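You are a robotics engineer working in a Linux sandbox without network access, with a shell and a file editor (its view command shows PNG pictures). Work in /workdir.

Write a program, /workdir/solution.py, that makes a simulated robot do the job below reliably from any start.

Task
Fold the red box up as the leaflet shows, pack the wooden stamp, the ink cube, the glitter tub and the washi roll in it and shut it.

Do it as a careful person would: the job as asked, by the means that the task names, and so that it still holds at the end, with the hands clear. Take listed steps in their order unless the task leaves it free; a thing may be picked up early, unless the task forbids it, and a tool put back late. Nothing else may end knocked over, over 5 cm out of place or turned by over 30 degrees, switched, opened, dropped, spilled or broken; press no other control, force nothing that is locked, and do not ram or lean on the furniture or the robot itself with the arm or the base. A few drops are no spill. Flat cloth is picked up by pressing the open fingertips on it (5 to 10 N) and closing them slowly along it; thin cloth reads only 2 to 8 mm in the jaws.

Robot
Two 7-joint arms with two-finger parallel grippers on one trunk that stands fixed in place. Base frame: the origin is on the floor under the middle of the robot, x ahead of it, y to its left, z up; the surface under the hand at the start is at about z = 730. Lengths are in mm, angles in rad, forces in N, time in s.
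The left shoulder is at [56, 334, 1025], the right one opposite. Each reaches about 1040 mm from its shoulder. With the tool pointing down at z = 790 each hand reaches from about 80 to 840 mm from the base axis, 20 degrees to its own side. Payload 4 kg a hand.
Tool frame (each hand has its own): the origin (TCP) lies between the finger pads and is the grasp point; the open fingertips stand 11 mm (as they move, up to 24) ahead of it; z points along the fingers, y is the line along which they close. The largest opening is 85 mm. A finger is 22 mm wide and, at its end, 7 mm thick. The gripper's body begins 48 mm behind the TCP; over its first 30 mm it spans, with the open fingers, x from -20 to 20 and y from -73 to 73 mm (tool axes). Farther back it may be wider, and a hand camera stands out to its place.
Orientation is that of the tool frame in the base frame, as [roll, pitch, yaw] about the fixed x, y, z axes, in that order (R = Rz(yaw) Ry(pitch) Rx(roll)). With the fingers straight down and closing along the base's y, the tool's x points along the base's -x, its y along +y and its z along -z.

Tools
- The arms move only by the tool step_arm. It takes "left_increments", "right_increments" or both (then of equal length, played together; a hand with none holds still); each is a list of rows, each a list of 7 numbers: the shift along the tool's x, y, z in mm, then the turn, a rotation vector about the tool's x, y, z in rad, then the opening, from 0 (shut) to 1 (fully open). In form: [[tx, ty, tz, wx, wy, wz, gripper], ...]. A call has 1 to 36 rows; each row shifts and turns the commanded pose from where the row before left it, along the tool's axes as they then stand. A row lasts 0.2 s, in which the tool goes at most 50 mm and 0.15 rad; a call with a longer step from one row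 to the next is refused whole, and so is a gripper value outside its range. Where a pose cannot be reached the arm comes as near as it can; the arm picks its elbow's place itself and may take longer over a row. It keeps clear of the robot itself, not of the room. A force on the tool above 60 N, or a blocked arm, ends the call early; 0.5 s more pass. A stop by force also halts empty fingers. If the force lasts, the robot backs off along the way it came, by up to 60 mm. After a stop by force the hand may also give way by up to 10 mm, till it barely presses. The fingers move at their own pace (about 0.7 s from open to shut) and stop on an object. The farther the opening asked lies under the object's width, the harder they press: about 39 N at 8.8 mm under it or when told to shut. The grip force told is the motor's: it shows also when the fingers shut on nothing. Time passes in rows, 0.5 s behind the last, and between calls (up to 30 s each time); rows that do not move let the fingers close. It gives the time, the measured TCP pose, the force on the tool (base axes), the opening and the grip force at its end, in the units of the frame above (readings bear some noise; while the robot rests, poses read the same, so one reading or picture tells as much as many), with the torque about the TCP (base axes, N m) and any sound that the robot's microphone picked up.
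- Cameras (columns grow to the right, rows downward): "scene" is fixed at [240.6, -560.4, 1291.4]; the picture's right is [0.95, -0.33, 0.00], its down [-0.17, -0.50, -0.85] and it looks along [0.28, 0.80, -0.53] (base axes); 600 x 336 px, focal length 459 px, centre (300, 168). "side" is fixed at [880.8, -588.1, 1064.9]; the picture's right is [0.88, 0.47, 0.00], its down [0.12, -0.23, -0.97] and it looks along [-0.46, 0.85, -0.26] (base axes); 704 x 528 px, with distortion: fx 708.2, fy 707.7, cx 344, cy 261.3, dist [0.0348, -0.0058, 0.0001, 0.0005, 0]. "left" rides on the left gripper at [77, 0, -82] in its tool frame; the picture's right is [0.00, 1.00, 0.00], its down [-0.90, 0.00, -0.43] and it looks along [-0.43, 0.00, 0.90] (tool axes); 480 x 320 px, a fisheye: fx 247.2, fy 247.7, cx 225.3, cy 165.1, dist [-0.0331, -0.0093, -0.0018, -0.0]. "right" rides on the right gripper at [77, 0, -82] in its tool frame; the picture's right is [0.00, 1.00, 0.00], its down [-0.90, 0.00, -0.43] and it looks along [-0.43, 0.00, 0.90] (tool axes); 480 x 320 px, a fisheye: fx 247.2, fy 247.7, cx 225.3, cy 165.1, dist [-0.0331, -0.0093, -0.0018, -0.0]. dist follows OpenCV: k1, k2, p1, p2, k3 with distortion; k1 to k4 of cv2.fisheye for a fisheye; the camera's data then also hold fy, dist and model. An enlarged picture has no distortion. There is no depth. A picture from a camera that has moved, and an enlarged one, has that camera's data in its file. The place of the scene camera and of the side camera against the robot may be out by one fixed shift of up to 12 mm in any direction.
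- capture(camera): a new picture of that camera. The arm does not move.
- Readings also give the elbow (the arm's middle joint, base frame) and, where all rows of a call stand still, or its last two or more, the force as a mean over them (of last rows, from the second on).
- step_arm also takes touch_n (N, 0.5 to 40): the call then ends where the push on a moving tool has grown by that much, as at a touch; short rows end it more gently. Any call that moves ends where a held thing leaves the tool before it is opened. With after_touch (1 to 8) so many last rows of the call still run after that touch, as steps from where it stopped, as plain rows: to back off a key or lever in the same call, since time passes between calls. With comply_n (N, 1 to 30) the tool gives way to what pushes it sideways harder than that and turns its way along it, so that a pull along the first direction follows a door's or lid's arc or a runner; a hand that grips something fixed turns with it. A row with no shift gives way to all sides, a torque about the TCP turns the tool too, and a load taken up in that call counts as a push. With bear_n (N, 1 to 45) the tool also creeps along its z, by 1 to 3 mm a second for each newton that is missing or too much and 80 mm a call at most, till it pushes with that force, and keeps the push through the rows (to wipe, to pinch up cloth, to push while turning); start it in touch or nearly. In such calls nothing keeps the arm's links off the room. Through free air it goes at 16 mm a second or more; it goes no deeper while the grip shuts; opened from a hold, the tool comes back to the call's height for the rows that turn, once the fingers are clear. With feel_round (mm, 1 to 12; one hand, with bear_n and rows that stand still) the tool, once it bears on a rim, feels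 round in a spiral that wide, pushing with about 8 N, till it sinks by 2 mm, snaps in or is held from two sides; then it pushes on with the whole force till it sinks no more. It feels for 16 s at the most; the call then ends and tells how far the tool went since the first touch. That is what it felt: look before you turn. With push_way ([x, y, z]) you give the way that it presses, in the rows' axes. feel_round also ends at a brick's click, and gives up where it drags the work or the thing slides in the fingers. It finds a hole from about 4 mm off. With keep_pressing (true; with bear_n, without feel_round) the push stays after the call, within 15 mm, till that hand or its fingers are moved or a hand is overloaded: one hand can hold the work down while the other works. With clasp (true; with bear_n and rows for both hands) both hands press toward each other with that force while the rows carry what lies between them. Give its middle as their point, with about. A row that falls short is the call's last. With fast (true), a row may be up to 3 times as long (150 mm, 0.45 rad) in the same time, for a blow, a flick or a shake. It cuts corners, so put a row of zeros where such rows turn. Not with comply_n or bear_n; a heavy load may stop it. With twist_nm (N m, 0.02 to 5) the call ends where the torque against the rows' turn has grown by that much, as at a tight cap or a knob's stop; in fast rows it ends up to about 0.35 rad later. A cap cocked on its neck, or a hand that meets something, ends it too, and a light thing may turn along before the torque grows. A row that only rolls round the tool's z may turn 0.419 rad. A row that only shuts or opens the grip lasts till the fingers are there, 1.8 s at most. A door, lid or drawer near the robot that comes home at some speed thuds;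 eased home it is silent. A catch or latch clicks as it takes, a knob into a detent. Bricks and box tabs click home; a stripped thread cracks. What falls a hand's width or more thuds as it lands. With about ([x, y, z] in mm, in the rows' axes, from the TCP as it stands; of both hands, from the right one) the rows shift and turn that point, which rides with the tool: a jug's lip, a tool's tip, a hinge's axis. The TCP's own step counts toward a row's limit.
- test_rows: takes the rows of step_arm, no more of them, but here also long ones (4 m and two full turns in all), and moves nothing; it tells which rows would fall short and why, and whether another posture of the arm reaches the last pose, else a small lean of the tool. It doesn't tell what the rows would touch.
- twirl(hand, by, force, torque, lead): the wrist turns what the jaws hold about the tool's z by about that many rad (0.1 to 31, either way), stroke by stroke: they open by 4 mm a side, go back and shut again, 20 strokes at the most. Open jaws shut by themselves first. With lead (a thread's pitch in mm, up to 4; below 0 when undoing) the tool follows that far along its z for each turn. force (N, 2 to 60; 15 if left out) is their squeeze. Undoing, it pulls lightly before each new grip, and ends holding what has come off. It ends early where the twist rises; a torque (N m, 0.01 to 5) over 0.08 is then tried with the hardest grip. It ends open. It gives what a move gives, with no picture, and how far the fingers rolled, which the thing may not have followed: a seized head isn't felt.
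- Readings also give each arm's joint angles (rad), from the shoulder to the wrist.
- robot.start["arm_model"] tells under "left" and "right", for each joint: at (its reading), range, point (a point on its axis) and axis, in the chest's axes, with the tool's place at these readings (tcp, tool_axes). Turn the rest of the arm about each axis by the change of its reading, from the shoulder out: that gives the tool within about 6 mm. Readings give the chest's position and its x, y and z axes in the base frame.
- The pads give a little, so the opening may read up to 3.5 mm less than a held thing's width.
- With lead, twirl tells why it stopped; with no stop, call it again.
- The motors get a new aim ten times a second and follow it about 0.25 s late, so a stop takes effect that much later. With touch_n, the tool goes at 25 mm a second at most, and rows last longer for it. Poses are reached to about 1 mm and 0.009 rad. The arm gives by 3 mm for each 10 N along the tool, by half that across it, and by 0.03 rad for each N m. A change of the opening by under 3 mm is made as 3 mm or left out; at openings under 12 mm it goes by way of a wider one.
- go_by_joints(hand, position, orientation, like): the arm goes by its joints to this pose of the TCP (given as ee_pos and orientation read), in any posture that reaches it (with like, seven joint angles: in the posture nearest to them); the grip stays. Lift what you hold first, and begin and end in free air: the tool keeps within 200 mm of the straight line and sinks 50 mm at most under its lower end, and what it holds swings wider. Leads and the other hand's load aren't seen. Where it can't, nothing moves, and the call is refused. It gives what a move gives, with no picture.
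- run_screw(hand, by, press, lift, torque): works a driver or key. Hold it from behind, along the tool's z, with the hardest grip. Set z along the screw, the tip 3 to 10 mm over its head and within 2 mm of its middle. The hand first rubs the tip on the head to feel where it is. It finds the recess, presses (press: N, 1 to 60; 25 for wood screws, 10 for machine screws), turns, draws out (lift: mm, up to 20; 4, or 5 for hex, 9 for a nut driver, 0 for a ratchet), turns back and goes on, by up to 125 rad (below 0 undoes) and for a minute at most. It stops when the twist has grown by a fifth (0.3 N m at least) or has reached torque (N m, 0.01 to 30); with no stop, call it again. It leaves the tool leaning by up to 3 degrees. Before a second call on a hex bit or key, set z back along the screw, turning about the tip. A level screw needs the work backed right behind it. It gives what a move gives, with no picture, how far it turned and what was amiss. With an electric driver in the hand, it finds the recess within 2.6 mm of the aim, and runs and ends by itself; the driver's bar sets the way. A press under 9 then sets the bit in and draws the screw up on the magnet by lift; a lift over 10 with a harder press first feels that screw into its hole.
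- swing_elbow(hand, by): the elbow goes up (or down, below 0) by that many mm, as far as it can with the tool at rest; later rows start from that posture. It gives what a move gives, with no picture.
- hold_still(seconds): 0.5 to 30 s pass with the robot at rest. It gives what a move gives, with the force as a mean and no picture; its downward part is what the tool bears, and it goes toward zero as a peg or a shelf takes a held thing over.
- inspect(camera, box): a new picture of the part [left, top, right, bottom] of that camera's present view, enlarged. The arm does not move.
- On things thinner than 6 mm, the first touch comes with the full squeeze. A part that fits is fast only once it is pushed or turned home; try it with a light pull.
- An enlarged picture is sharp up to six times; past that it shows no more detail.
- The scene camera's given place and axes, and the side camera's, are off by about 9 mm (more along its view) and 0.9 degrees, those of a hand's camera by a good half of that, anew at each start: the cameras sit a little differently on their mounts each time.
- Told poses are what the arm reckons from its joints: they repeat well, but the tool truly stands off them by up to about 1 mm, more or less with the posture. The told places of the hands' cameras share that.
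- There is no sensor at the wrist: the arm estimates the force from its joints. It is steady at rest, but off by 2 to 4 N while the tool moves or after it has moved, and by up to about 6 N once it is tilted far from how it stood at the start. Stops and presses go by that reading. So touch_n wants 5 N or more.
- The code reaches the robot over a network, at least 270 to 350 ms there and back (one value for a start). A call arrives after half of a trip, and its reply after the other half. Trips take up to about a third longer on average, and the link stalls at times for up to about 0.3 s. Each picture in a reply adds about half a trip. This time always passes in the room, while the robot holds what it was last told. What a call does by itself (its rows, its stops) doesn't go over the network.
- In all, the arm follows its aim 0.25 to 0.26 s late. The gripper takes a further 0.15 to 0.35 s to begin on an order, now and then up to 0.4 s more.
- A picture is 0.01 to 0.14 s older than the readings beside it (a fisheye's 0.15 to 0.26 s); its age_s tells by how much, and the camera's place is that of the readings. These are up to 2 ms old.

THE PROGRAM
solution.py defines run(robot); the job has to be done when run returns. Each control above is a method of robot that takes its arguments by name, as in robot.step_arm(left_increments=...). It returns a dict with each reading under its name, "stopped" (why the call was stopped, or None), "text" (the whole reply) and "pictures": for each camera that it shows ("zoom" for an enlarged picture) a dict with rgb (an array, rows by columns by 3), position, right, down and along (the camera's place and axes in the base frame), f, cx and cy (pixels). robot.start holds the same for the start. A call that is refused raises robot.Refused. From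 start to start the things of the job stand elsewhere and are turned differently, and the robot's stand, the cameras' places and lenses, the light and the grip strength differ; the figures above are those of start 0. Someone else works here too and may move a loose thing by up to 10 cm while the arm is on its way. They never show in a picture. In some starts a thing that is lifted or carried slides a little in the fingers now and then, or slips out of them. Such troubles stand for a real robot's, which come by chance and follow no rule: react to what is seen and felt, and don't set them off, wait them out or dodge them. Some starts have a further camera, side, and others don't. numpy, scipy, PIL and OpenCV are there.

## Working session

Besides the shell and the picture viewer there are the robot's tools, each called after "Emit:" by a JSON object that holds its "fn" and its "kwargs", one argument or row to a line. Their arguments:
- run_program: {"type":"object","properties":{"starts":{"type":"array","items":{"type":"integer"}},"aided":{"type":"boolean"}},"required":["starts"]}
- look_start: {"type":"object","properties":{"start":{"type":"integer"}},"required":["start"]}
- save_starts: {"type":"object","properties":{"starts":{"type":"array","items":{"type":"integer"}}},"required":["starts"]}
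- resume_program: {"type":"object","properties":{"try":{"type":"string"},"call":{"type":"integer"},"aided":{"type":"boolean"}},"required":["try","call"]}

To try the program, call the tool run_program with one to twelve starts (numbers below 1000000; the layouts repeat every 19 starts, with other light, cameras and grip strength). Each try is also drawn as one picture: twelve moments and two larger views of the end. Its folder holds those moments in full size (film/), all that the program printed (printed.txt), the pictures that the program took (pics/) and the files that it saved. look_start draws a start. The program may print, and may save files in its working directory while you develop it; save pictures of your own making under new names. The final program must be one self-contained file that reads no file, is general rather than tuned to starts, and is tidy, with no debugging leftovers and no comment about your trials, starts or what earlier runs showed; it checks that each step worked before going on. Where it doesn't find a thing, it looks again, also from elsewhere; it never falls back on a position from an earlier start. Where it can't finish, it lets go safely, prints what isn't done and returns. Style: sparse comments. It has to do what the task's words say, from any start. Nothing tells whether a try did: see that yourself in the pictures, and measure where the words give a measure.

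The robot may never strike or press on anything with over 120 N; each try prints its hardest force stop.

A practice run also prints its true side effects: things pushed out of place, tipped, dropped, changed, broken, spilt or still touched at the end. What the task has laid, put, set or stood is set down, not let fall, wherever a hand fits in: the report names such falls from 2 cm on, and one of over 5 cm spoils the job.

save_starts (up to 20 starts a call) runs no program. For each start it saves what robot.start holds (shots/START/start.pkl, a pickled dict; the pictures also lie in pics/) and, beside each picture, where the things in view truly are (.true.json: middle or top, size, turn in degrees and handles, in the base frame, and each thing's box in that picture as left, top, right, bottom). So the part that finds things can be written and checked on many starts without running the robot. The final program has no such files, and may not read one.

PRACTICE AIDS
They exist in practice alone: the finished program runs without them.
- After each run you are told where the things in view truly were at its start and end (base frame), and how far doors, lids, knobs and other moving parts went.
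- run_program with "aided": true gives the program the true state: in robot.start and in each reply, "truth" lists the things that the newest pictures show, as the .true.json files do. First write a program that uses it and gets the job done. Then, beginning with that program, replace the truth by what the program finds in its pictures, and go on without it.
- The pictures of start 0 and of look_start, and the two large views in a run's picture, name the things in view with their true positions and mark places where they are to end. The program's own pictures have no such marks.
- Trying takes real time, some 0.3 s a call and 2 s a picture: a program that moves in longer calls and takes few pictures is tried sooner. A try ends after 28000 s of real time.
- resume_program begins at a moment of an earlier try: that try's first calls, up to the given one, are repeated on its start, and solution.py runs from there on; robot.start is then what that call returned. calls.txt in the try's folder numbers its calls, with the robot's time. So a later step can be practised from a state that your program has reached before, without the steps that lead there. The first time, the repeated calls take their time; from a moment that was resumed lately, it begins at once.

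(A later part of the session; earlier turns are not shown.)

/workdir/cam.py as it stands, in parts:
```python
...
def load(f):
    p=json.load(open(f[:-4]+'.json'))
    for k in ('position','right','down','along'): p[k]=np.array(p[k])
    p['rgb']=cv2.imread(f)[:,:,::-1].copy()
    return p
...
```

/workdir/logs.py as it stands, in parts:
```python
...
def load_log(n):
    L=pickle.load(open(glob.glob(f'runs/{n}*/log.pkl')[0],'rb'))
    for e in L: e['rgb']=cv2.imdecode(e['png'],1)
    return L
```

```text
truly, at the end (base frame, mm): red box middle [493.0, -50.0, 731.0], turned -179.0 degrees; wooden stamp middle [462.0, -79.0, 743.0], turned -89.0 degrees; red box inside top [494.0, -52.0, 733.0], turned -179.0 degrees; ink cube middle [527.0, -83.0, 742.0], turned -179.0 degrees; glitter tub middle [526.0, -22.0, 744.0], turned -163.0 degrees; washi roll middle [460.0, -23.0, 743.0], turned 149.0 degrees; red box wall top middle [492.0, 18.0, 779.0], turned to 90.8 degrees (shut 90.0, open 0.0); red box left back ear middle [549.0, -118.0, 756.0], turned to 89.4 degrees (shut 90.0, open 0.0); red box back wall middle [495.0, -123.0, 756.0], turned to 87.6 degrees (shut 90.0, open 0.0); red box front wall middle [492.0, 22.0, 756.0], turned to 89.4 degrees (shut 90.0, open 0.0); red box inner wall middle [493.0, 15.0, 756.0], turned to 88.3 degrees (shut 90.0, open 0.0); red box lid flap middle [493.0, 10.0, 757.0], turned to 85.9 degrees (shut 90.0, open 0.0); red box left front ear middle [545.0, 19.0, 756.0], turned to 89.6 degrees (shut 90.0, open 0.0); red box right front ear middle [440.0, 18.0, 756.0], turned to 89.6 degrees (shut 90.0, open 0.0); red box lid middle [494.0, -57.0, 778.0], turned to 93.8 degrees (shut 90.0, open 0.0); red box right back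 ear middle [440.0, -119.0, 756.0], turned to 89.4 degrees (shut 90.0, open 0.0)
truly, parts that move: red box left back ear turns from 90 (shut) to 0 (open) degrees: 0 at the start, -27.8 to 151.4 on the way, 89.4 at the end; red box back wall turns from 90 (shut) to 0 (open) degrees: -0 at the start, -0.8 to 90.9 on the way, 87.6 at the end; red box left lid wing turns from 90 (shut) to 0 (open) degrees: 0 at the start, 0 to 153 on the way, 91 at the end; red box lid turns from 90 (shut) to 0 (open) degrees: -0 at the start, -0 to 93.8 on the way, 93.8 at the end; red box inner wall turns from 90 (shut) to 0 (open) degrees: 0 at the start, 0 to 128 on the way, 88.3 at the end; red box left side turns from 90 (shut) to 0 (open) degrees: -0 at the start, -0 to 146.1 on the way, 89.5 at the end; red box wall top turns from 90 (shut) to 0 (open) degrees: -0 at the start, -0 to 92.4 on the way, 90.8 at the end; red box right back ear turns from 90 (shut) to 0 (open) degrees: 0 at the start, -27.9 to 151.3 on the way, 89.4 at the end

== find_all t=0 <5 box(481,5,173) sup0.99/1114> 
== prepare t=38 | park wooden stamp right [636,-189,730] [631,-340,730] | gripped woo r 14.4 0.0 36 36.1 19.6 | down 36.1 [0,0,8] | drag r 272.0 90.0 [476,-45,180] <12 box(473,-46,181)> <20 sup0.98/1753> 
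== fold_sides t=186 | pry -6.0 8.0 S+=87 FE+=-13 BE+=-13 <26 S+~86 FE+~-12 BE+~-11 box(483,-48,180)> | pry -1.0 9.7 S-=87 BE-=-13 FE-=-13 <30 S-~87 FE-~-12 BE-~-12> 
== fold_ears t=271 S+=83 BE+=90 <36 BE+~90> S-=82 BE-=90 <38 BE-~91> FE+=89 <44 FE+~90> FE-=88 <46 FE-~89> 
== fold_front t=386 | pry -0.4 10.4 IW=70 <50 WT~32 IW~43> | pinch 9.5 [-47,-68,26] 0 !heard: click, click / stopped in row 7 (left hand): the held thing left the tool; the comm | lock 9.2 2 WT=88 IW=91 FW=89 S+=89 S-=89 <52 FW~88 WT~89 IW~90> 
== fold_back t=490 WT=91 IW=88 <58 BW~42 floor~42> 
== fold_lid t=545 BW=42 | pry 0.1 6.5 W+=91 <62 W+~92 box(494,-50,181)> | pry -1.1 7.7 W-=91 <66 W-~92> | pry 0.9 10.2 flap=75 <70 flap~73 sup0.72/94> <72 sup0.68/117> 
== pack t=679 | gripped woo r 113.2 -0.0 46 45.9 20.8 | down 45.9 [0,0,9] | gripped ink l 57.3 0.0 34 33.9 20.3 | down 33.9 [0,0,8] | gripped was l 45 0.0 42 40.3 14.9 !stopped in row 13 (left hand): the force on the tool changed by as much as was asked; the  | down 40.3 [0,0,9] | gripped gli l 45 0.0 40 39.5 20.2 | down 39.5 [1,0,8] 
== shut_lid t=849 flap=92 L=84 BW=86 <106 BW~86 flap~90 L~85> flap=86 L=94 <108 BW~99 L~80 flap~74> The box is folded, packed and shut.

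end t=952

start 53: the program ran to its end; ended at 952 s after 386 calls; force stops 0; side effects: none; picture: runs/061_start53/film.png
truly, at the start (base frame, mm): red box middle [435.0, 199.0, 731.0], turned -176.0 degrees; wooden stamp middle [641.0, 85.0, 740.0], turned -121.0 degrees; red box inside top [435.0, 197.0, 733.0], turned -176.0 degrees; ink cube middle [635.0, 160.0, 739.0], turned 44.0 degrees; glitter tub middle [504.0, 353.0, 744.0], turned -161.0 degrees; washi roll middle [591.0, 356.0, 740.0], turned 162.0 degrees; red box inner wall middle [424.0, 349.0, 731.0], turned to 0.0 degrees (shut 90.0, open 0.0); red box wall top middle [426.0, 322.0, 731.0], turned to 0.0 degrees (shut 90.0, open 0.0); red box right lid wing middle [354.0, 3.0, 731.0], turned to 0.0 degrees (shut 90.0, open 0.0); red box front wall middle [428.0, 295.0, 731.0], turned to -0.0 degrees (shut 90.0, open 0.0); red box right front ear middle [322.0, 289.0, 732.0], turned to -0.0 degrees (shut 90.0, open 0.0); red box lid middle [448.0, 13.0, 731.0], turned to 0.0 degrees (shut 90.0, open 0.0); red box right back ear middle [336.0, 96.0, 731.0], turned to 0.0 degrees (shut 90.0, open 0.0); red box back wall middle [442.0, 104.0, 731.0], turned to 0.0 degrees (shut 90.0, open 0.0); red box lid flap middle [454.0, -72.0, 731.0], turned to 0.0 degrees (shut 90.0, open 0.0); red box left front ear middle [533.0, 304.0, 731.0], turned to 0.0 degrees (shut 90.0, open 0.0)
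truly, at the end (base frame, mm): red box middle [481.0, -56.0, 731.0], turned 179.0 degrees; wooden stamp middle [447.0, -89.0, 743.0], turned -91.0 degrees; red box inside top [481.0, -58.0, 733.0], turned 179.0 degrees; ink cube middle [514.0, -89.0, 742.0], turned 89.0 degrees; glitter tub middle [449.0, -30.0, 744.0], turned -121.0 degrees; washi roll middle [515.0, -30.0, 743.0], turned -156.0 degrees; red box wall top middle [483.0, 12.0, 779.0], turned to 92.0 degrees (shut 90.0, open 0.0); red box left back ear middle [534.0, -126.0, 756.0], turned to 89.4 degrees (shut 90.0, open 0.0); red box back wall middle [480.0, -129.0, 756.0], turned to 87.5 degrees (shut 90.0, open 0.0); red box front wall middle [483.0, 15.0, 756.0], turned to 89.4 degrees (shut 90.0, open 0.0); red box inner wall middle [483.0, 8.0, 756.0], turned to 87.1 degrees (shut 90.0, open 0.0); red box lid flap middle [483.0, 4.0, 756.0], turned to 85.6 degrees (shut 90.0, open 0.0); red box lid middle [481.0, -63.0, 778.0], turned to 94.0 degrees (shut 90.0, open 0.0); red box left front ear middle [535.0, 11.0, 756.0], turned to 89.6 degrees (shut 90.0, open 0.0); red box right front ear middle [430.0, 13.0, 756.0], turned to 89.6 degrees (shut 90.0, open 0.0); red box right back ear middle [425.0, -124.0, 756.0], turned to 89.5 degrees (shut 90.0, open 0.0)
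truly, parts that move: red box inner wall turns from 90 (shut) to 0 (open) degrees: 0 at the start, 0 to 127.5 on the way, 87.1 at the end; red box wall top turns from 90 (shut) to 0 (open) degrees: 0 at the start, -0.1 to 93.8 on the way, 92 at the end; red box right lid wing turns from 90 (shut) to 0 (open) degrees: 0 at the start, 0 to 152.7 on the way, 90.9 at the end; red box front wall turns from 90 (shut) to 0 (open) degrees: -0 at the start, -0 to 90.6 on the way, 89.4 at the end; red box right front ear turns from 90 (shut) to 0 (open) degrees: -0 at the start, -27.9 to 148 on the way, 89.6 at the end; red box lid turns from 90 (shut) to 0 (open) degrees: 0 at the start, 0 to 94.1 on the way, 94 at the end; red box right back ear turns from 90 (shut) to 0 (open) degrees: 0 at the start, -27.9 to 153.1 on the way, 89.5 at the end; red box back wall turns from 90 (shut) to 0 (open) degrees: 0 at the start, -0.2 to 90.7 on the way, 87.5 at the end

== find_all t=0 <5 box(434,199,184) sup0.95/1143> 
== prepare t=37 | park glitter tub left [505,353,730] [630,275,730] | gripped gli l 45 0.0 40 39.0 17.7 | down 39.0 [0,0,8] | drag l -147.0 90.0 [460,-45,180] <12 box(461,-56,178)> <20 sup0.97/1730> 
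== fold_sides t=184 | pry -6.8 8.5 S+=87 BE+=-13 FE+=-13 <26 S+~87 FE+~-12 BE+~-12 box(471,-57,177)> | pry -2.3 9.8 S-=87 BE-=-13 FE-=-13 <30 S-~88 FE-~-11 BE-~-11> 
== fold_ears t=269 S+=83 BE+=91 <36 BE+~91> S-=83 BE-=90 <38 BE-~90> FE+=88 <44 FE+~88> FE-=88 <46 FE-~88> 
== fold_front t=380 | pry -0.2 10.9 IW=70 <50 WT~23 IW~53 sup0.70/144> | pinch 9.3 [-46,-68,22] 0 !heard: click, click / stopped in row 7 (left hand): the held thing left the tool; the comm | lock 9.6 2 WT=90 IW=89 FW=89 S+=89 S-=89 <52 FW~88 WT~89 IW~90> 
== fold_back t=487 <58 BW~43 floor~43> 
== fold_lid t=542 BW=41 | pry -0.2 6.1 W+=91 <62 W+~93 box(481,-56,179)> | pry -1.0 8.0 W-=93 <66 W-~93> | pry 0.0 10.3 flap=75 <70 flap~74> <72 sup0.70/141> <74 sup0.75/163> 
== pack t=678 | gripped woo l 83.1 0.0 46 46.1 18.0 !stopped in row 13 (left hand): the force on the tool changed by as much as was asked; the  | down 46.1 [0,0,13] | gripped ink l 61.8 0.0 34 34.6 17.5 | down 33.9 [0,0,8] | gripped gli l 45 0.0 40 39.7 17.0 | down 39.7 [0,0,8] | gripped was l 45 0.0 42 40.6 10.6 | down 40.6 [0,0,9] 
== shut_lid t=844 flap=92 L=83 BW=86 <106 BW~85 flap~90 L~85 sup0.59/107> flap=86 L=94 <108 BW~93 L~84 flap~72> The box is folded, packed and shut.

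end t=951
```

View /workdir/runs/061_start42/film.png

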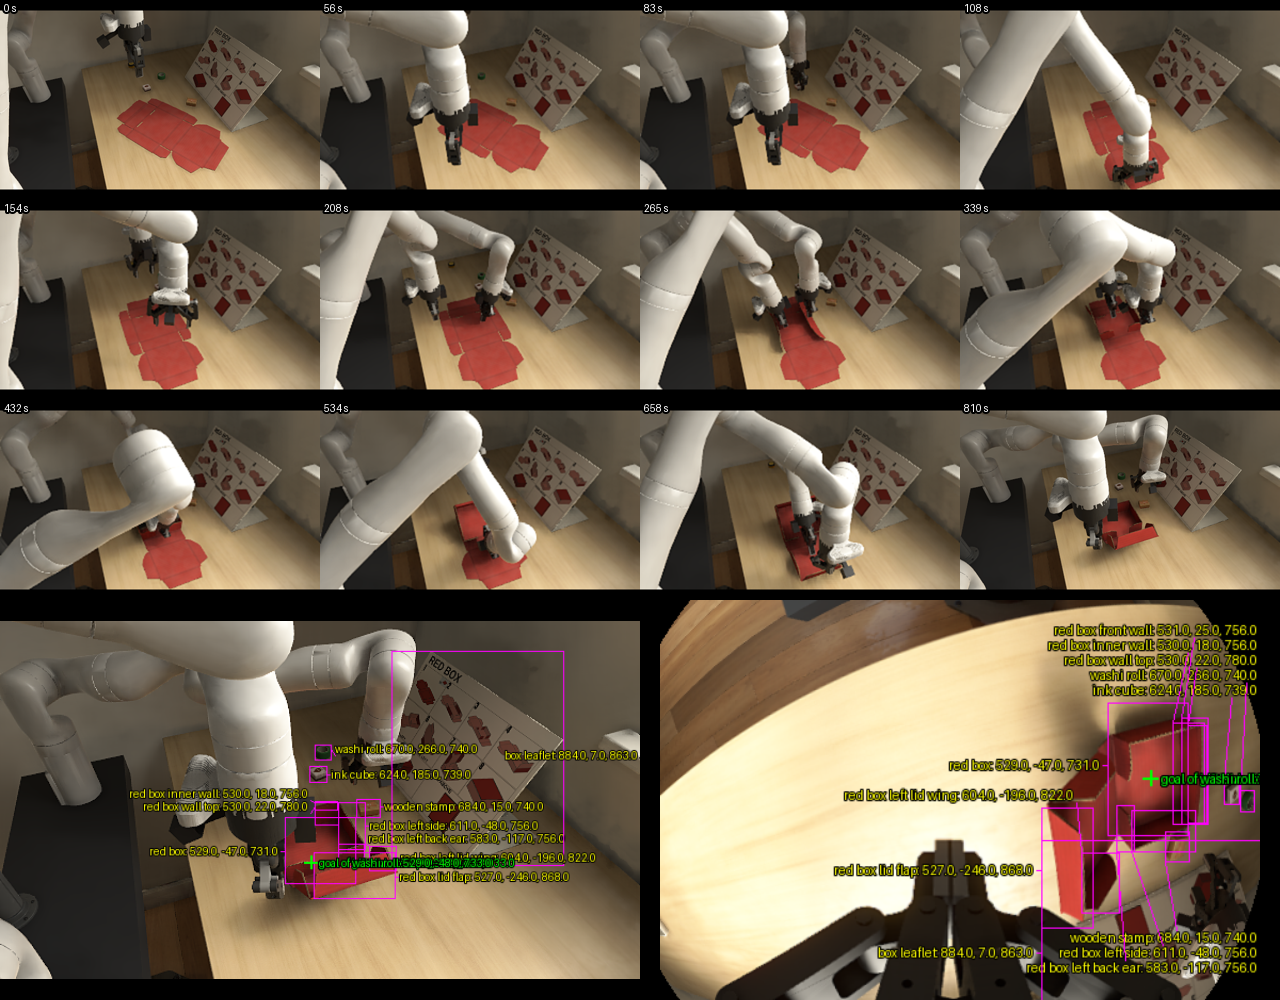

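```bash
cd /workdir && tail -42 runs/061_start42/calls.txt | cut -c1-230; cat logs.py | head -40; cat mkstate.py; cat v/t15.py
```

```text
275 701.8 s step_arm
276 717.9 s go_by_joints
277 720.2 s go_by_joints
278 720.6 s capture
279 721.1 s capture
280 722.5 s capture
281 723.0 s capture
282 725.6 s go_by_joints
283 741.4 s go_by_joints
284 743.2 s step_arm
285 743.5 s capture
286 745.3 s step_arm
287 745.6 s capture
288 747.4 s step_arm
289 749.5 s step_arm
290 751.0 s step_arm
291 752.3 s hold_still
292 753.9 s step_arm
293 755.4 s step_arm
294 757.2 s step_arm
295 758.8 s step_arm
296 773.8 s go_by_joints
297 777.0 s go_by_joints
298 777.3 s capture
299 777.7 s capture
300 779.2 s capture
301 779.7 s capture
302 783.1 s go_by_joints
303 786.2 s go_by_joints
304 787.8 s step_arm
305 788.1 s capture
306 789.9 s step_arm
307 790.2 s capture
308 791.9 s step_arm
309 794.0 s step_arm
310 795.5 s step_arm
311 796.8 s hold_still
312 799.2 s step_arm
313 801.6 s step_arm
314 804.7 s step_arm
315 806.1 s step_arm
316 810.0 s step_arm
import pickle,cv2,numpy as np,glob
def load_log(n):
    L=pickle.load(open(glob.glob(f'runs/{n}*/log.pkl')[0],'rb'))
    for e in L: e['rgb']=cv2.imdecode(e['png'],1)
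    return L
"""mkstate.py run idx : snippet that restores a job's state from the log entry idx"""
import sys,pickle,glob,numpy as np
L=pickle.load(open(glob.glob(f'runs/{sys.argv[1]}*/log.pkl')[0],'rb'));e=L[int(sys.argv[2])]
print('def restore(robot):\n    j=Job(robot)')
print('    j.box=Frame(%.2f,%.2f,%.2f);j.bench=Frame(460,-45,180);j.nearest=300'%tuple(e['box']))
print('    j.folds=%r'%{k:round(float(v),1) for k,v in e['folds'].items()})
print('    j.eyes.mounts={%s}'%','.join('%r:vec(%s)'%(h,np.round(m,3).tolist()) for h,m in e['mounts'].items()))
print('    j.things={%s}'%','.join('%r:Frame(%.1f,%.1f,%.1f)'%(n,*t) for n,t in e['things'].items()))
print('    return j')
print('''def st(j,tag,hand=FRONT):
    T={t['name']:t for h in HANDS for t in j.rig.robot.capture(camera=h)['truth']};r=j.rig
    b=T.get('red box')
    print('\\n',tag,*['%s=%.0f'%(SHORT[n[8:]],t['now']) for n,t in T.items() if 'now' in t and n[8:] in SHORT and t['now']>3],b and (b['centre'],b['yaw']),'tip',j.box.local(r.tip(hand)),'w%.1f'%r.width(hand),'F',np.round(vec(r.reply[hand+'_contact_force'])@j.box.axes),r.clicks,end=' ');return T''')
import sys
exec(open('ev.py').read())
ims=[];name=sys.argv[1]
for a in sys.argv[2:]:
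    n,i=a.split(':');L=load_log(n);e=L[int(i)];v=view(e);E=Eyes(None);E.mounts=e['mounts']
    for e2 in L[max(0,int(i)-12):int(i)]:
        if e2['cam']==v.hand: E.looks(view(e2))
    lk=E.looks(v)[name];m=E.mounts[v.hand]
    t=e['truth'].get(name)
    if not t: print(a,'none');continue
    p=v.project(vec(t['centre']),m);r=int(45*247/np.linalg.norm(vec(t['centre'])-v.eye(m)))
    crop=lambda im:cv2.resize(cv2.getRectSubPix(im,(2*r,2*r),tuple(p)),(240,240),interpolation=cv2.INTER_CUBIC)
    S=[(round(float(sc),2),int(np.hypot(pl.x-t['centre'][0],pl.y-t['centre'][1]))) for n_,sc,pl,d in E.sightings(v,[name])]
    print(a,t['centre'],t['size'],np.round(v.eye(m)-t['centre']),S)
    ims+=[crop(np.uint8(v.rgb)[:,:,::-1].copy()),crop(np.uint8(lk[...,::-1]*255).copy())]
mont(ims,6,'v/m.png',1)
```

```bash
cd /workdir && cat arm.py | head -70; cat mock.py; cat dry.py
```

```text
import numpy as np
from scipy.spatial.transform import Rotation as Rot
A=np.array
class Arm:
    def __init__(s,start,h):
        m=start['arm_model'][h];C=A(start['chest axes']).T;o=A(start['chest position'])
        s.at=A(m['at']);s.lim=A(m['range']);s.pt=A(m['point'])@C.T+o;s.ax=A(m['axis'])@C.T
        s.ax/=np.linalg.norm(s.ax,axis=1)[:,None]
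        s.tcp=C@m['tcp']+o;s.R=Rot.from_matrix(C@A(m['tool_axes']).T).as_matrix()
    def fk(s,q):
        R=np.eye(3);t=np.zeros(3);P=[];X=[]
        Q=Rot.from_rotvec(s.ax*(q-s.at)[:,None]).as_matrix()
        for i in range(7):
            P.append(R@s.pt[i]+t);X.append(R@s.ax[i])
            t=t+R@(s.pt[i]-Q[i]@s.pt[i]);R=R@Q[i]
        p=R@s.tcp+t;P=A(P);X=A(X)
        return p,R@s.R,P,np.r_[np.cross(X,p-P).T,X.T]
    def step(s,q,p,R,W=None,n=6):
        W=np.ones(7) if W is None else W
        for _ in range(n):
            p0,R0,P,J=s.fk(q);e=np.r_[(p-p0)/300,Rot.from_matrix(R@R0.T).as_rotvec()];J[:3]/=300
            q=q+W*(J.T@np.linalg.solve(J*W@J.T+1e-6*np.eye(6),e))
        return q
    def follow(s,q,p,R,W=None):
        p0,R0,_,_=s.fk(q);rv=Rot.from_matrix(R0.T@R).as_rotvec()
        for t in np.linspace(0,1,21)[1:]:
            q=s.step(q,p0+(p-p0)*t,R0@Rot.from_rotvec(rv*t).as_matrix(),W,3)
        return q
import pickle,sys,copy
import numpy as np
from scipy.spatial.transform import Rotation as Rot
from lib import Arm,reach,A
def parts(w):
    # boxes in tool frame about the TCP: (x0,x1,yhalf,d0,d1) d measured back from the closed tip
    k=w/2;t=23.6-reach(w)
    return [(-11,11,13+k,t,45+t),(-20,20,33+k*.9,45+t,60+t),(-20,20,48+k*.55,60+t,75+t),(-20,20,62+k*.25,75,105),(-56,-36,15,110,165),(60,102,15,100,145),(36,80,12,130,150),(38,80,47,165,205)]
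NAMES=['finger','link1','link2','link3','block','cam','bracket','module','body','wrist','forearm','upper']
def pts(w):
    P=[];N=[]
    for i,(a,b,y,d0,d1) in enumerate(parts(w)):
        G=np.stack(np.meshgrid(np.linspace(a,b,4),np.linspace(-y,y,7),23.6-np.linspace(d0,d1,4)),-1).reshape(-1,3);P.append(G);N+=[i]*len(G)
    for i,(r,d0,d1) in enumerate(((38,79,165),(42,165,333))):
        th=np.linspace(0,2*np.pi,16,endpoint=False)
        for d in np.linspace(d0,d1,6): P.append(np.c_[r*np.cos(th),r*np.sin(th),0*th+23.6-d]);N+=[8+i]*16
    return np.concatenate(P),A(N)
def seg(X,a,b):
    t=np.clip((X-a)@(b-a)/((b-a)@(b-a)),0,1);return np.linalg.norm(X-a-t[:,None]*(b-a),axis=1)
def sdf(X,p,R,P,w):
    L=(X-p)@R;D=[]
    for a,b,y,d0,d1 in parts(w):
        q=abs(L-[(a+b)/2,0,23.6-(d0+d1)/2])-[(b-a)/2,y,(d1-d0)/2];D.append(np.linalg.norm(np.maximum(q,0),axis=1)+np.minimum(q.max(1),0))
    for r,d0,d1 in ((38,79,165),(42,165,333)):
        q=np.c_[np.hypot(L[:,0],L[:,1])-r,abs(L[:,2]-23.6+(d0+d1)/2)-(d1-d0)/2];D.append(np.linalg.norm(np.maximum(q,0),axis=1)+np.minimum(q.max(1),0))
    D.append(seg(X,P[5],P[3])-46);D.append(seg(X,P[3],P[1])-50)
    return A(D)
class Mock:
    class Refused(Exception): pass
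    mock=True
    def __init__(s,k=2):
        s.start=pickle.load(open(f'shots/{k}/start.pkl','rb'));s.arm={h:Arm(s.start,h) for h in ('left','right')}
        s.q={h:A(s.start[h+'_joint angles']) for h in s.arm};s.w={h:85. for h in s.arm};s.t=0;s.cmd={h:s.arm[h].fk(s.q[h])[:2] for h in s.arm};s.reset();s.start.update(s.reply())
    def reset(s): s.st=dict(hand=(999,),arm=999,ymax=-999,ymin=999,xmax=0,lim=9,q6=9,q4=9,err=0,zlow=999)
    def report(s,tag):
        t=s.st;print(f"  [{tag}] hand {t['hand']} arms {t['arm']:.0f} y {t['ymin']:.0f}..{t['ymax']:.0f} xmax {t['xmax']:.0f} zlow {t['zlow']:.0f} lim {t['lim']:.2f} |q6| {t['q6']:.2f} q4 {t['q4']:.2f} err {t['err']:.1f}",*[(np.round(s.q[h],2).tolist(),np.round(s.arm[h].fk(s.q[h])[2][3]).astype(int).tolist()) for h in s.arm]);s.reset()
    def check(s):
        F={h:s.arm[h].fk(s.q[h]) for h in s.arm};t=s.st
        for h,o in (('left','right'),('right','left')):
            X,N=pts(s.w[h]);X=X@F[h][1].T+F[h][0];D=sdf(X,*F[o][:3],s.w[o]);i,j=np.unravel_index(D.argmin(),D.shape)
            if D[i,j]<t['hand'][0]: t['hand']=(int(D[i,j]),h[0]+NAMES[N[j]],o[0]+NAMES[i])
            P=F[h][2];Y=np.r_[np.linspace(P[5],P[3],12),np.linspace(P[3],P[1],12)];Q=F[o][2]
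            t['arm']=min(t['arm'],seg(Y,Q[5],Q[3]).min()-92,seg(Y,Q[3],Q[1]).min()-96)
            t['ymax']=max(t['ymax'],X[:,1].max(),P[3][1]+55,P[5][1]+50);t['ymin']=min(t['ymin'],X[:,1].min(),P[3][1]-55,P[5][1]-50);t['xmax']=max(t['xmax'],X[:,0].max())
            t['zlow']=min(t['zlow'],X[N>0,2].min()-730)
            t['lim']=min(t['lim'],(s.arm[h].lim[:,1]-s.q[h]).min(),(s.q[h]-s.arm[h].lim[:,0]).min());t['q6']=min(t['q6'],abs(s.q[h][5]));t['q4']=min(t['q4'],s.q[h][3])
    def reply(s):
        r=dict(clock=s.t,text='',stopped=None)
        for h in s.arm:
            p,R,P,_=s.arm[h].fk(s.q[h]);r.update({h+'_ee_pos':p,h+'_orientation':Rot.from_matrix(R).as_euler('xyz'),h+'_contact_force':np.zeros(3),h+'_grip_width':s.w[h],h+'_joint angles':s.q[h],h+'_elbow':P[3],h+'_grip_force':0})
        return r
    def step_arm(s,**kw):
        rows={h:kw[h+'_increments'] for h in s.arm if h+'_increments' in kw}
        for i in range(len(next(iter(rows.values())))):
            for h,v in rows.items():
                p,R=s.cmd[h];r=A(v[i]);p=p+R@r[:3];R=R@Rot.from_rotvec(r[3:6]).as_matrix();s.cmd[h]=p,R;s.w[h]=r[6]*85
                assert np.linalg.norm(r[:3])<=50 and np.linalg.norm(r[3:6])<=.15
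                a=s.arm[h];p0,R0=a.fk(s.q[h])[:2];rv=Rot.from_matrix(R0.T@R).as_rotvec()
                if np.linalg.norm(p-p0)+np.linalg.norm(rv)>1e-3:
                    for t in (.33,.66,1): s.q[h]=a.step(s.q[h],p0+(p-p0)*t,R0@Rot.from_rotvec(rv*t).as_matrix(),n=2)
                s.st['err']=max(s.st['err'],np.linalg.norm(a.fk(s.q[h])[0]-p))
            s.check();s.t+=.2
        s.t+=.9;return s.reply()
    def go_by_joints(s,hand,position,orientation,like):
        R=Rot.from_euler('xyz',orientation).as_matrix();a=s.arm[hand];q=a.follow(A(like,float),A(position),R)
        for _ in range(60):
            n=np.linalg.svd(a.fk(q)[3])[2][-1];q=a.step(q+n*(n@(A(like)-q))*.5,A(position),R,n=2)
        q0=s.q[hand]
        for t in np.linspace(0,1,12): s.q[hand]=q0+(q-q0)*t;s.check()
        s.cmd[hand]=A(position),R;s.t+=5;return s.reply()
    def hold_still(s,seconds): s.t+=seconds;return s.reply()
import sys,json,glob,types
from mock import *
G={};exec(open('solution.py').read(),G);Job,Eyes,Rig,Frame=(G[n] for n in('Job','Eyes','Rig','Frame'))
rng=np.random.default_rng(int(sys.argv[2]) if len(sys.argv)>2 else 0)
SHOW=sys.argv[3].split(',') if len(sys.argv)>3 else []
class M(Mock):
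    def __init__(s,k):
        super().__init__(k);s.T={}
        for f in glob.glob(f'shots/{k}/pics/*.true.json'):
            d=json.load(open(f))
            for t in d if isinstance(d,list) else d['things']: s.T[t['name']]=t
        s.T.setdefault('washi roll',dict(name='washi roll',centre=[600,300,740],yaw=0))
Eyes.snap=lambda s,h:None
def box(s,views,place,shapes,loose,calibrating=False):
    j=G['JOB'][0];b=place or G['truebox'](r.T)
    if getattr(j,'dragged',None) is not None and b is not j.dragged:
        o=j.dragged;j.dragged=None;t=abs(b.yaw-o.yaw);d=np.linalg.norm(b.origin-o.origin)
        b=Frame(*(b.origin[:2]+rng.normal(size=2)*(3+.03*d+.15*t)+[3,0]),b.yaw+rng.normal()*(.6+.12*t))
    return types.SimpleNamespace(box=b,folds=dict(shapes[0]),support=1)
Eyes.box=box
Eyes.things=lambda s,v,e,names,d,w:{n:e.get(n) or Frame(*r.T[n]['centre'][:2],r.T[n]['yaw']) for n in names}
Job.peek=Job.dump=lambda s:None
Rig.give=lambda s,h:s.pg;Rig.holds=lambda s,h:True
def pry(f):
    def g(s,hand,edge,out,*a,**k):
        s.rig.pg=s.box.way(*out,0)*7;x=f(s,hand,edge,out,*a,**k);return x
    return g
Job.pry=pry(Job.pry);Rig.pg=np.zeros(3);Rig.clicks=property(lambda s:2,lambda s,v:None)
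def note(s,*a):
    if a[0]=='==':
        t=r.st
        if s.step in SHOW or t['hand'][0]<8 or t['arm']<10 or t['err']>3 or t['ymax']>470: print(f"\n  {s.step}: hand {t['hand']} arms {t['arm']:.0f} y {t['ymin']:.0f}..{t['ymax']:.0f} xmax {t['xmax']:.0f} lim {t['lim']:.2f} q6 {t['q6']:.2f} q4 {t['q4']:.2f} err {t['err']:.1f} t {r.t:.0f}",end='')
        r.reset();s.step=a[1]
    elif a[0]=='park': print(' P',a[1][:3],a[2][0],end=',')
    elif a[0]=='drag': s.dragged=s.box;print(' d'+a[1],end=',')
Job.note=note;Job.dump=lambda s:note(s,'==','end')
for k in eval(sys.argv[1]):
    print(k,end=' ');r=M(k);G['run'](r);print()
```

```bash
cd /workdir && python - <<'E'
from logs import *
np.set_printoptions(precision=1,suppress=True)
L=load_log('061_start42')
for i,e in enumerate(L):
    if e['step']=='pack':
        t=e['truth'].get('wooden stamp')
        print(i,e['cam'],round(e['clock']),np.array(e['things']['wooden stamp']),t and (t['centre'],t['yaw']),np.array(e['poses']['left'][0]))
import pickle
s=pickle.load(open(glob.glob('shots/*/start.pkl')[0],'rb'))
m=s['arm_model']['left']
for j in m['joints'] if isinstance(m,dict) and 'joints' in m else m: print(j)
print({k:v for k,v in m.items() if k!='joints'})
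E
```

```text
79 left 697 [723.  15.  45.] ([723.0, 14.0, 740.0], 53.0) [711.9  26.  844.6]
80 left 699 [723.  15.  45.] ([723.0, 14.0, 740.0], 53.0) [717.2  21.  794.9]
81 left 720 [723.  15.  45.] ([723.0, 14.0, 740.0], 53.0) [ 530.   250.1 1007.7]
82 right 720 [723.  15.  45.] ([723.0, 14.0, 740.0], 53.0) [ 530.   250.1 1007.7]
83 left 720 [721.  15.  45.] ([723.0, 14.0, 740.0], 53.0) [ 530.   250.1 1007.7]
84 right 720 [721.  15.  45.] ([723.0, 14.0, 740.0], 53.0) [ 530.   250.1 1007.7]
85 left 743 [721.  15.  45.] ([723.0, 14.0, 740.0], 53.0) [709.9  25.1 844.3]
86 left 745 [721.  15.  45.] ([723.0, 14.0, 740.0], 53.0) [714.8  20.1 794.7]
87 left 777 [721.  15.  45.] ([714.0, 12.0, 740.0], 42.0) [ 530.1  249.8 1000.5]
88 right 777 [721.  15.  45.] ([714.0, 12.0, 740.0], 42.0) [ 530.1  249.8 1000.5]
89 left 777 [712.  12.  39.] ([714.0, 12.0, 740.0], 42.0) [ 530.1  249.8 1000.5]
90 right 777 [712.  12.  39.] ([714.0, 12.0, 740.0], 42.0) [ 530.1  249.8 1000.5]
91 left 788 [712.  12.  39.] ([714.0, 12.0, 740.0], 42.0) [690.8  -5.5 838.9]
92 left 790 [713.  14.  39.] ([714.0, 12.0, 740.0], 42.0) [702.3   5.6 790.8]
at
range
point
axis
slides
tcp
tool_axes
{'at': [0.13352, 0.29514, 0.44174, 1.56451, -0.12915, 1.31109, -2.81679], 'range': [[-3.05433, 3.05433], [-2.19911, 2.19911], [-3.05433, 3.05433], [0.03491, 2.53073], [-3.05433, 3.05433], [-2.04204, 2.04204], [-3.05433, 3.05433]], 'point': [[60.0, 330.0, -128.4], [60.7, 335.3, 0.0], [122.2, 333.5, 201.3], [184.7, 319.3, 401.8], [377.4, 377.5, 347.4], [474.5, 410.0, 320.2], [474.5, 409.8, 152.7]], 'axis': [[0.0, 0.0, -1.0], [0.1332, 0.9911, 0.0], [0.2882, -0.0387, 0.9568], [-0.285, 0.9504, 0.1243], [0.9159, 0.3083, -0.257], [-0.319, 0.9477, -0.0001], [-0.0002, -0.0001, -1.0]], 'slides': [False, False, False, False, False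, False, False], 'tcp': [474.5, 409.8, 10.7], 'tool_axes': [[-1.0, 0.0001, 0.0002], [0.0001, 1.0, -0.0001], [-0.0002, -0.0001, -1.0]]}
```

```bash
cd /workdir && export PYTHONPATH=.:$PYTHONPATH && python v/t15.py "wooden stamp" 061_start42:79 061_start42:80 061_start42:85 061_start42:86 061_start42:91 061_start42:92
```

```text
061_start42:79 [723.0, 14.0, 740.0] [36.0, 46.0, 21.0] [-76.  79. 177.] [(0.2, 162), (0.21, 9), (0.13, 267)]
061_start42:80 [723.0, 14.0, 740.0] [36.0, 46.0, 21.0] [-70.  74. 128.] [(0.15, 154), (0.2, 12)]
061_start42:85 [723.0, 14.0, 740.0] [36.0, 46.0, 21.0] [-77.  78. 178.] [(0.22, 163), (0.2, 7)]
061_start42:86 [723.0, 14.0, 740.0] [36.0, 46.0, 21.0] [-72.  73. 128.] [(0.15, 157), (0.2, 12)]
061_start42:91 [714.0, 12.0, 740.0] [36.0, 46.0, 21.0] [-103.  -79.  160.] [(0.76, 2)]
061_start42:92 [714.0, 12.0, 740.0] [36.0, 46.0, 21.0] [-92. -68. 111.] [(0.83, 3)]
```

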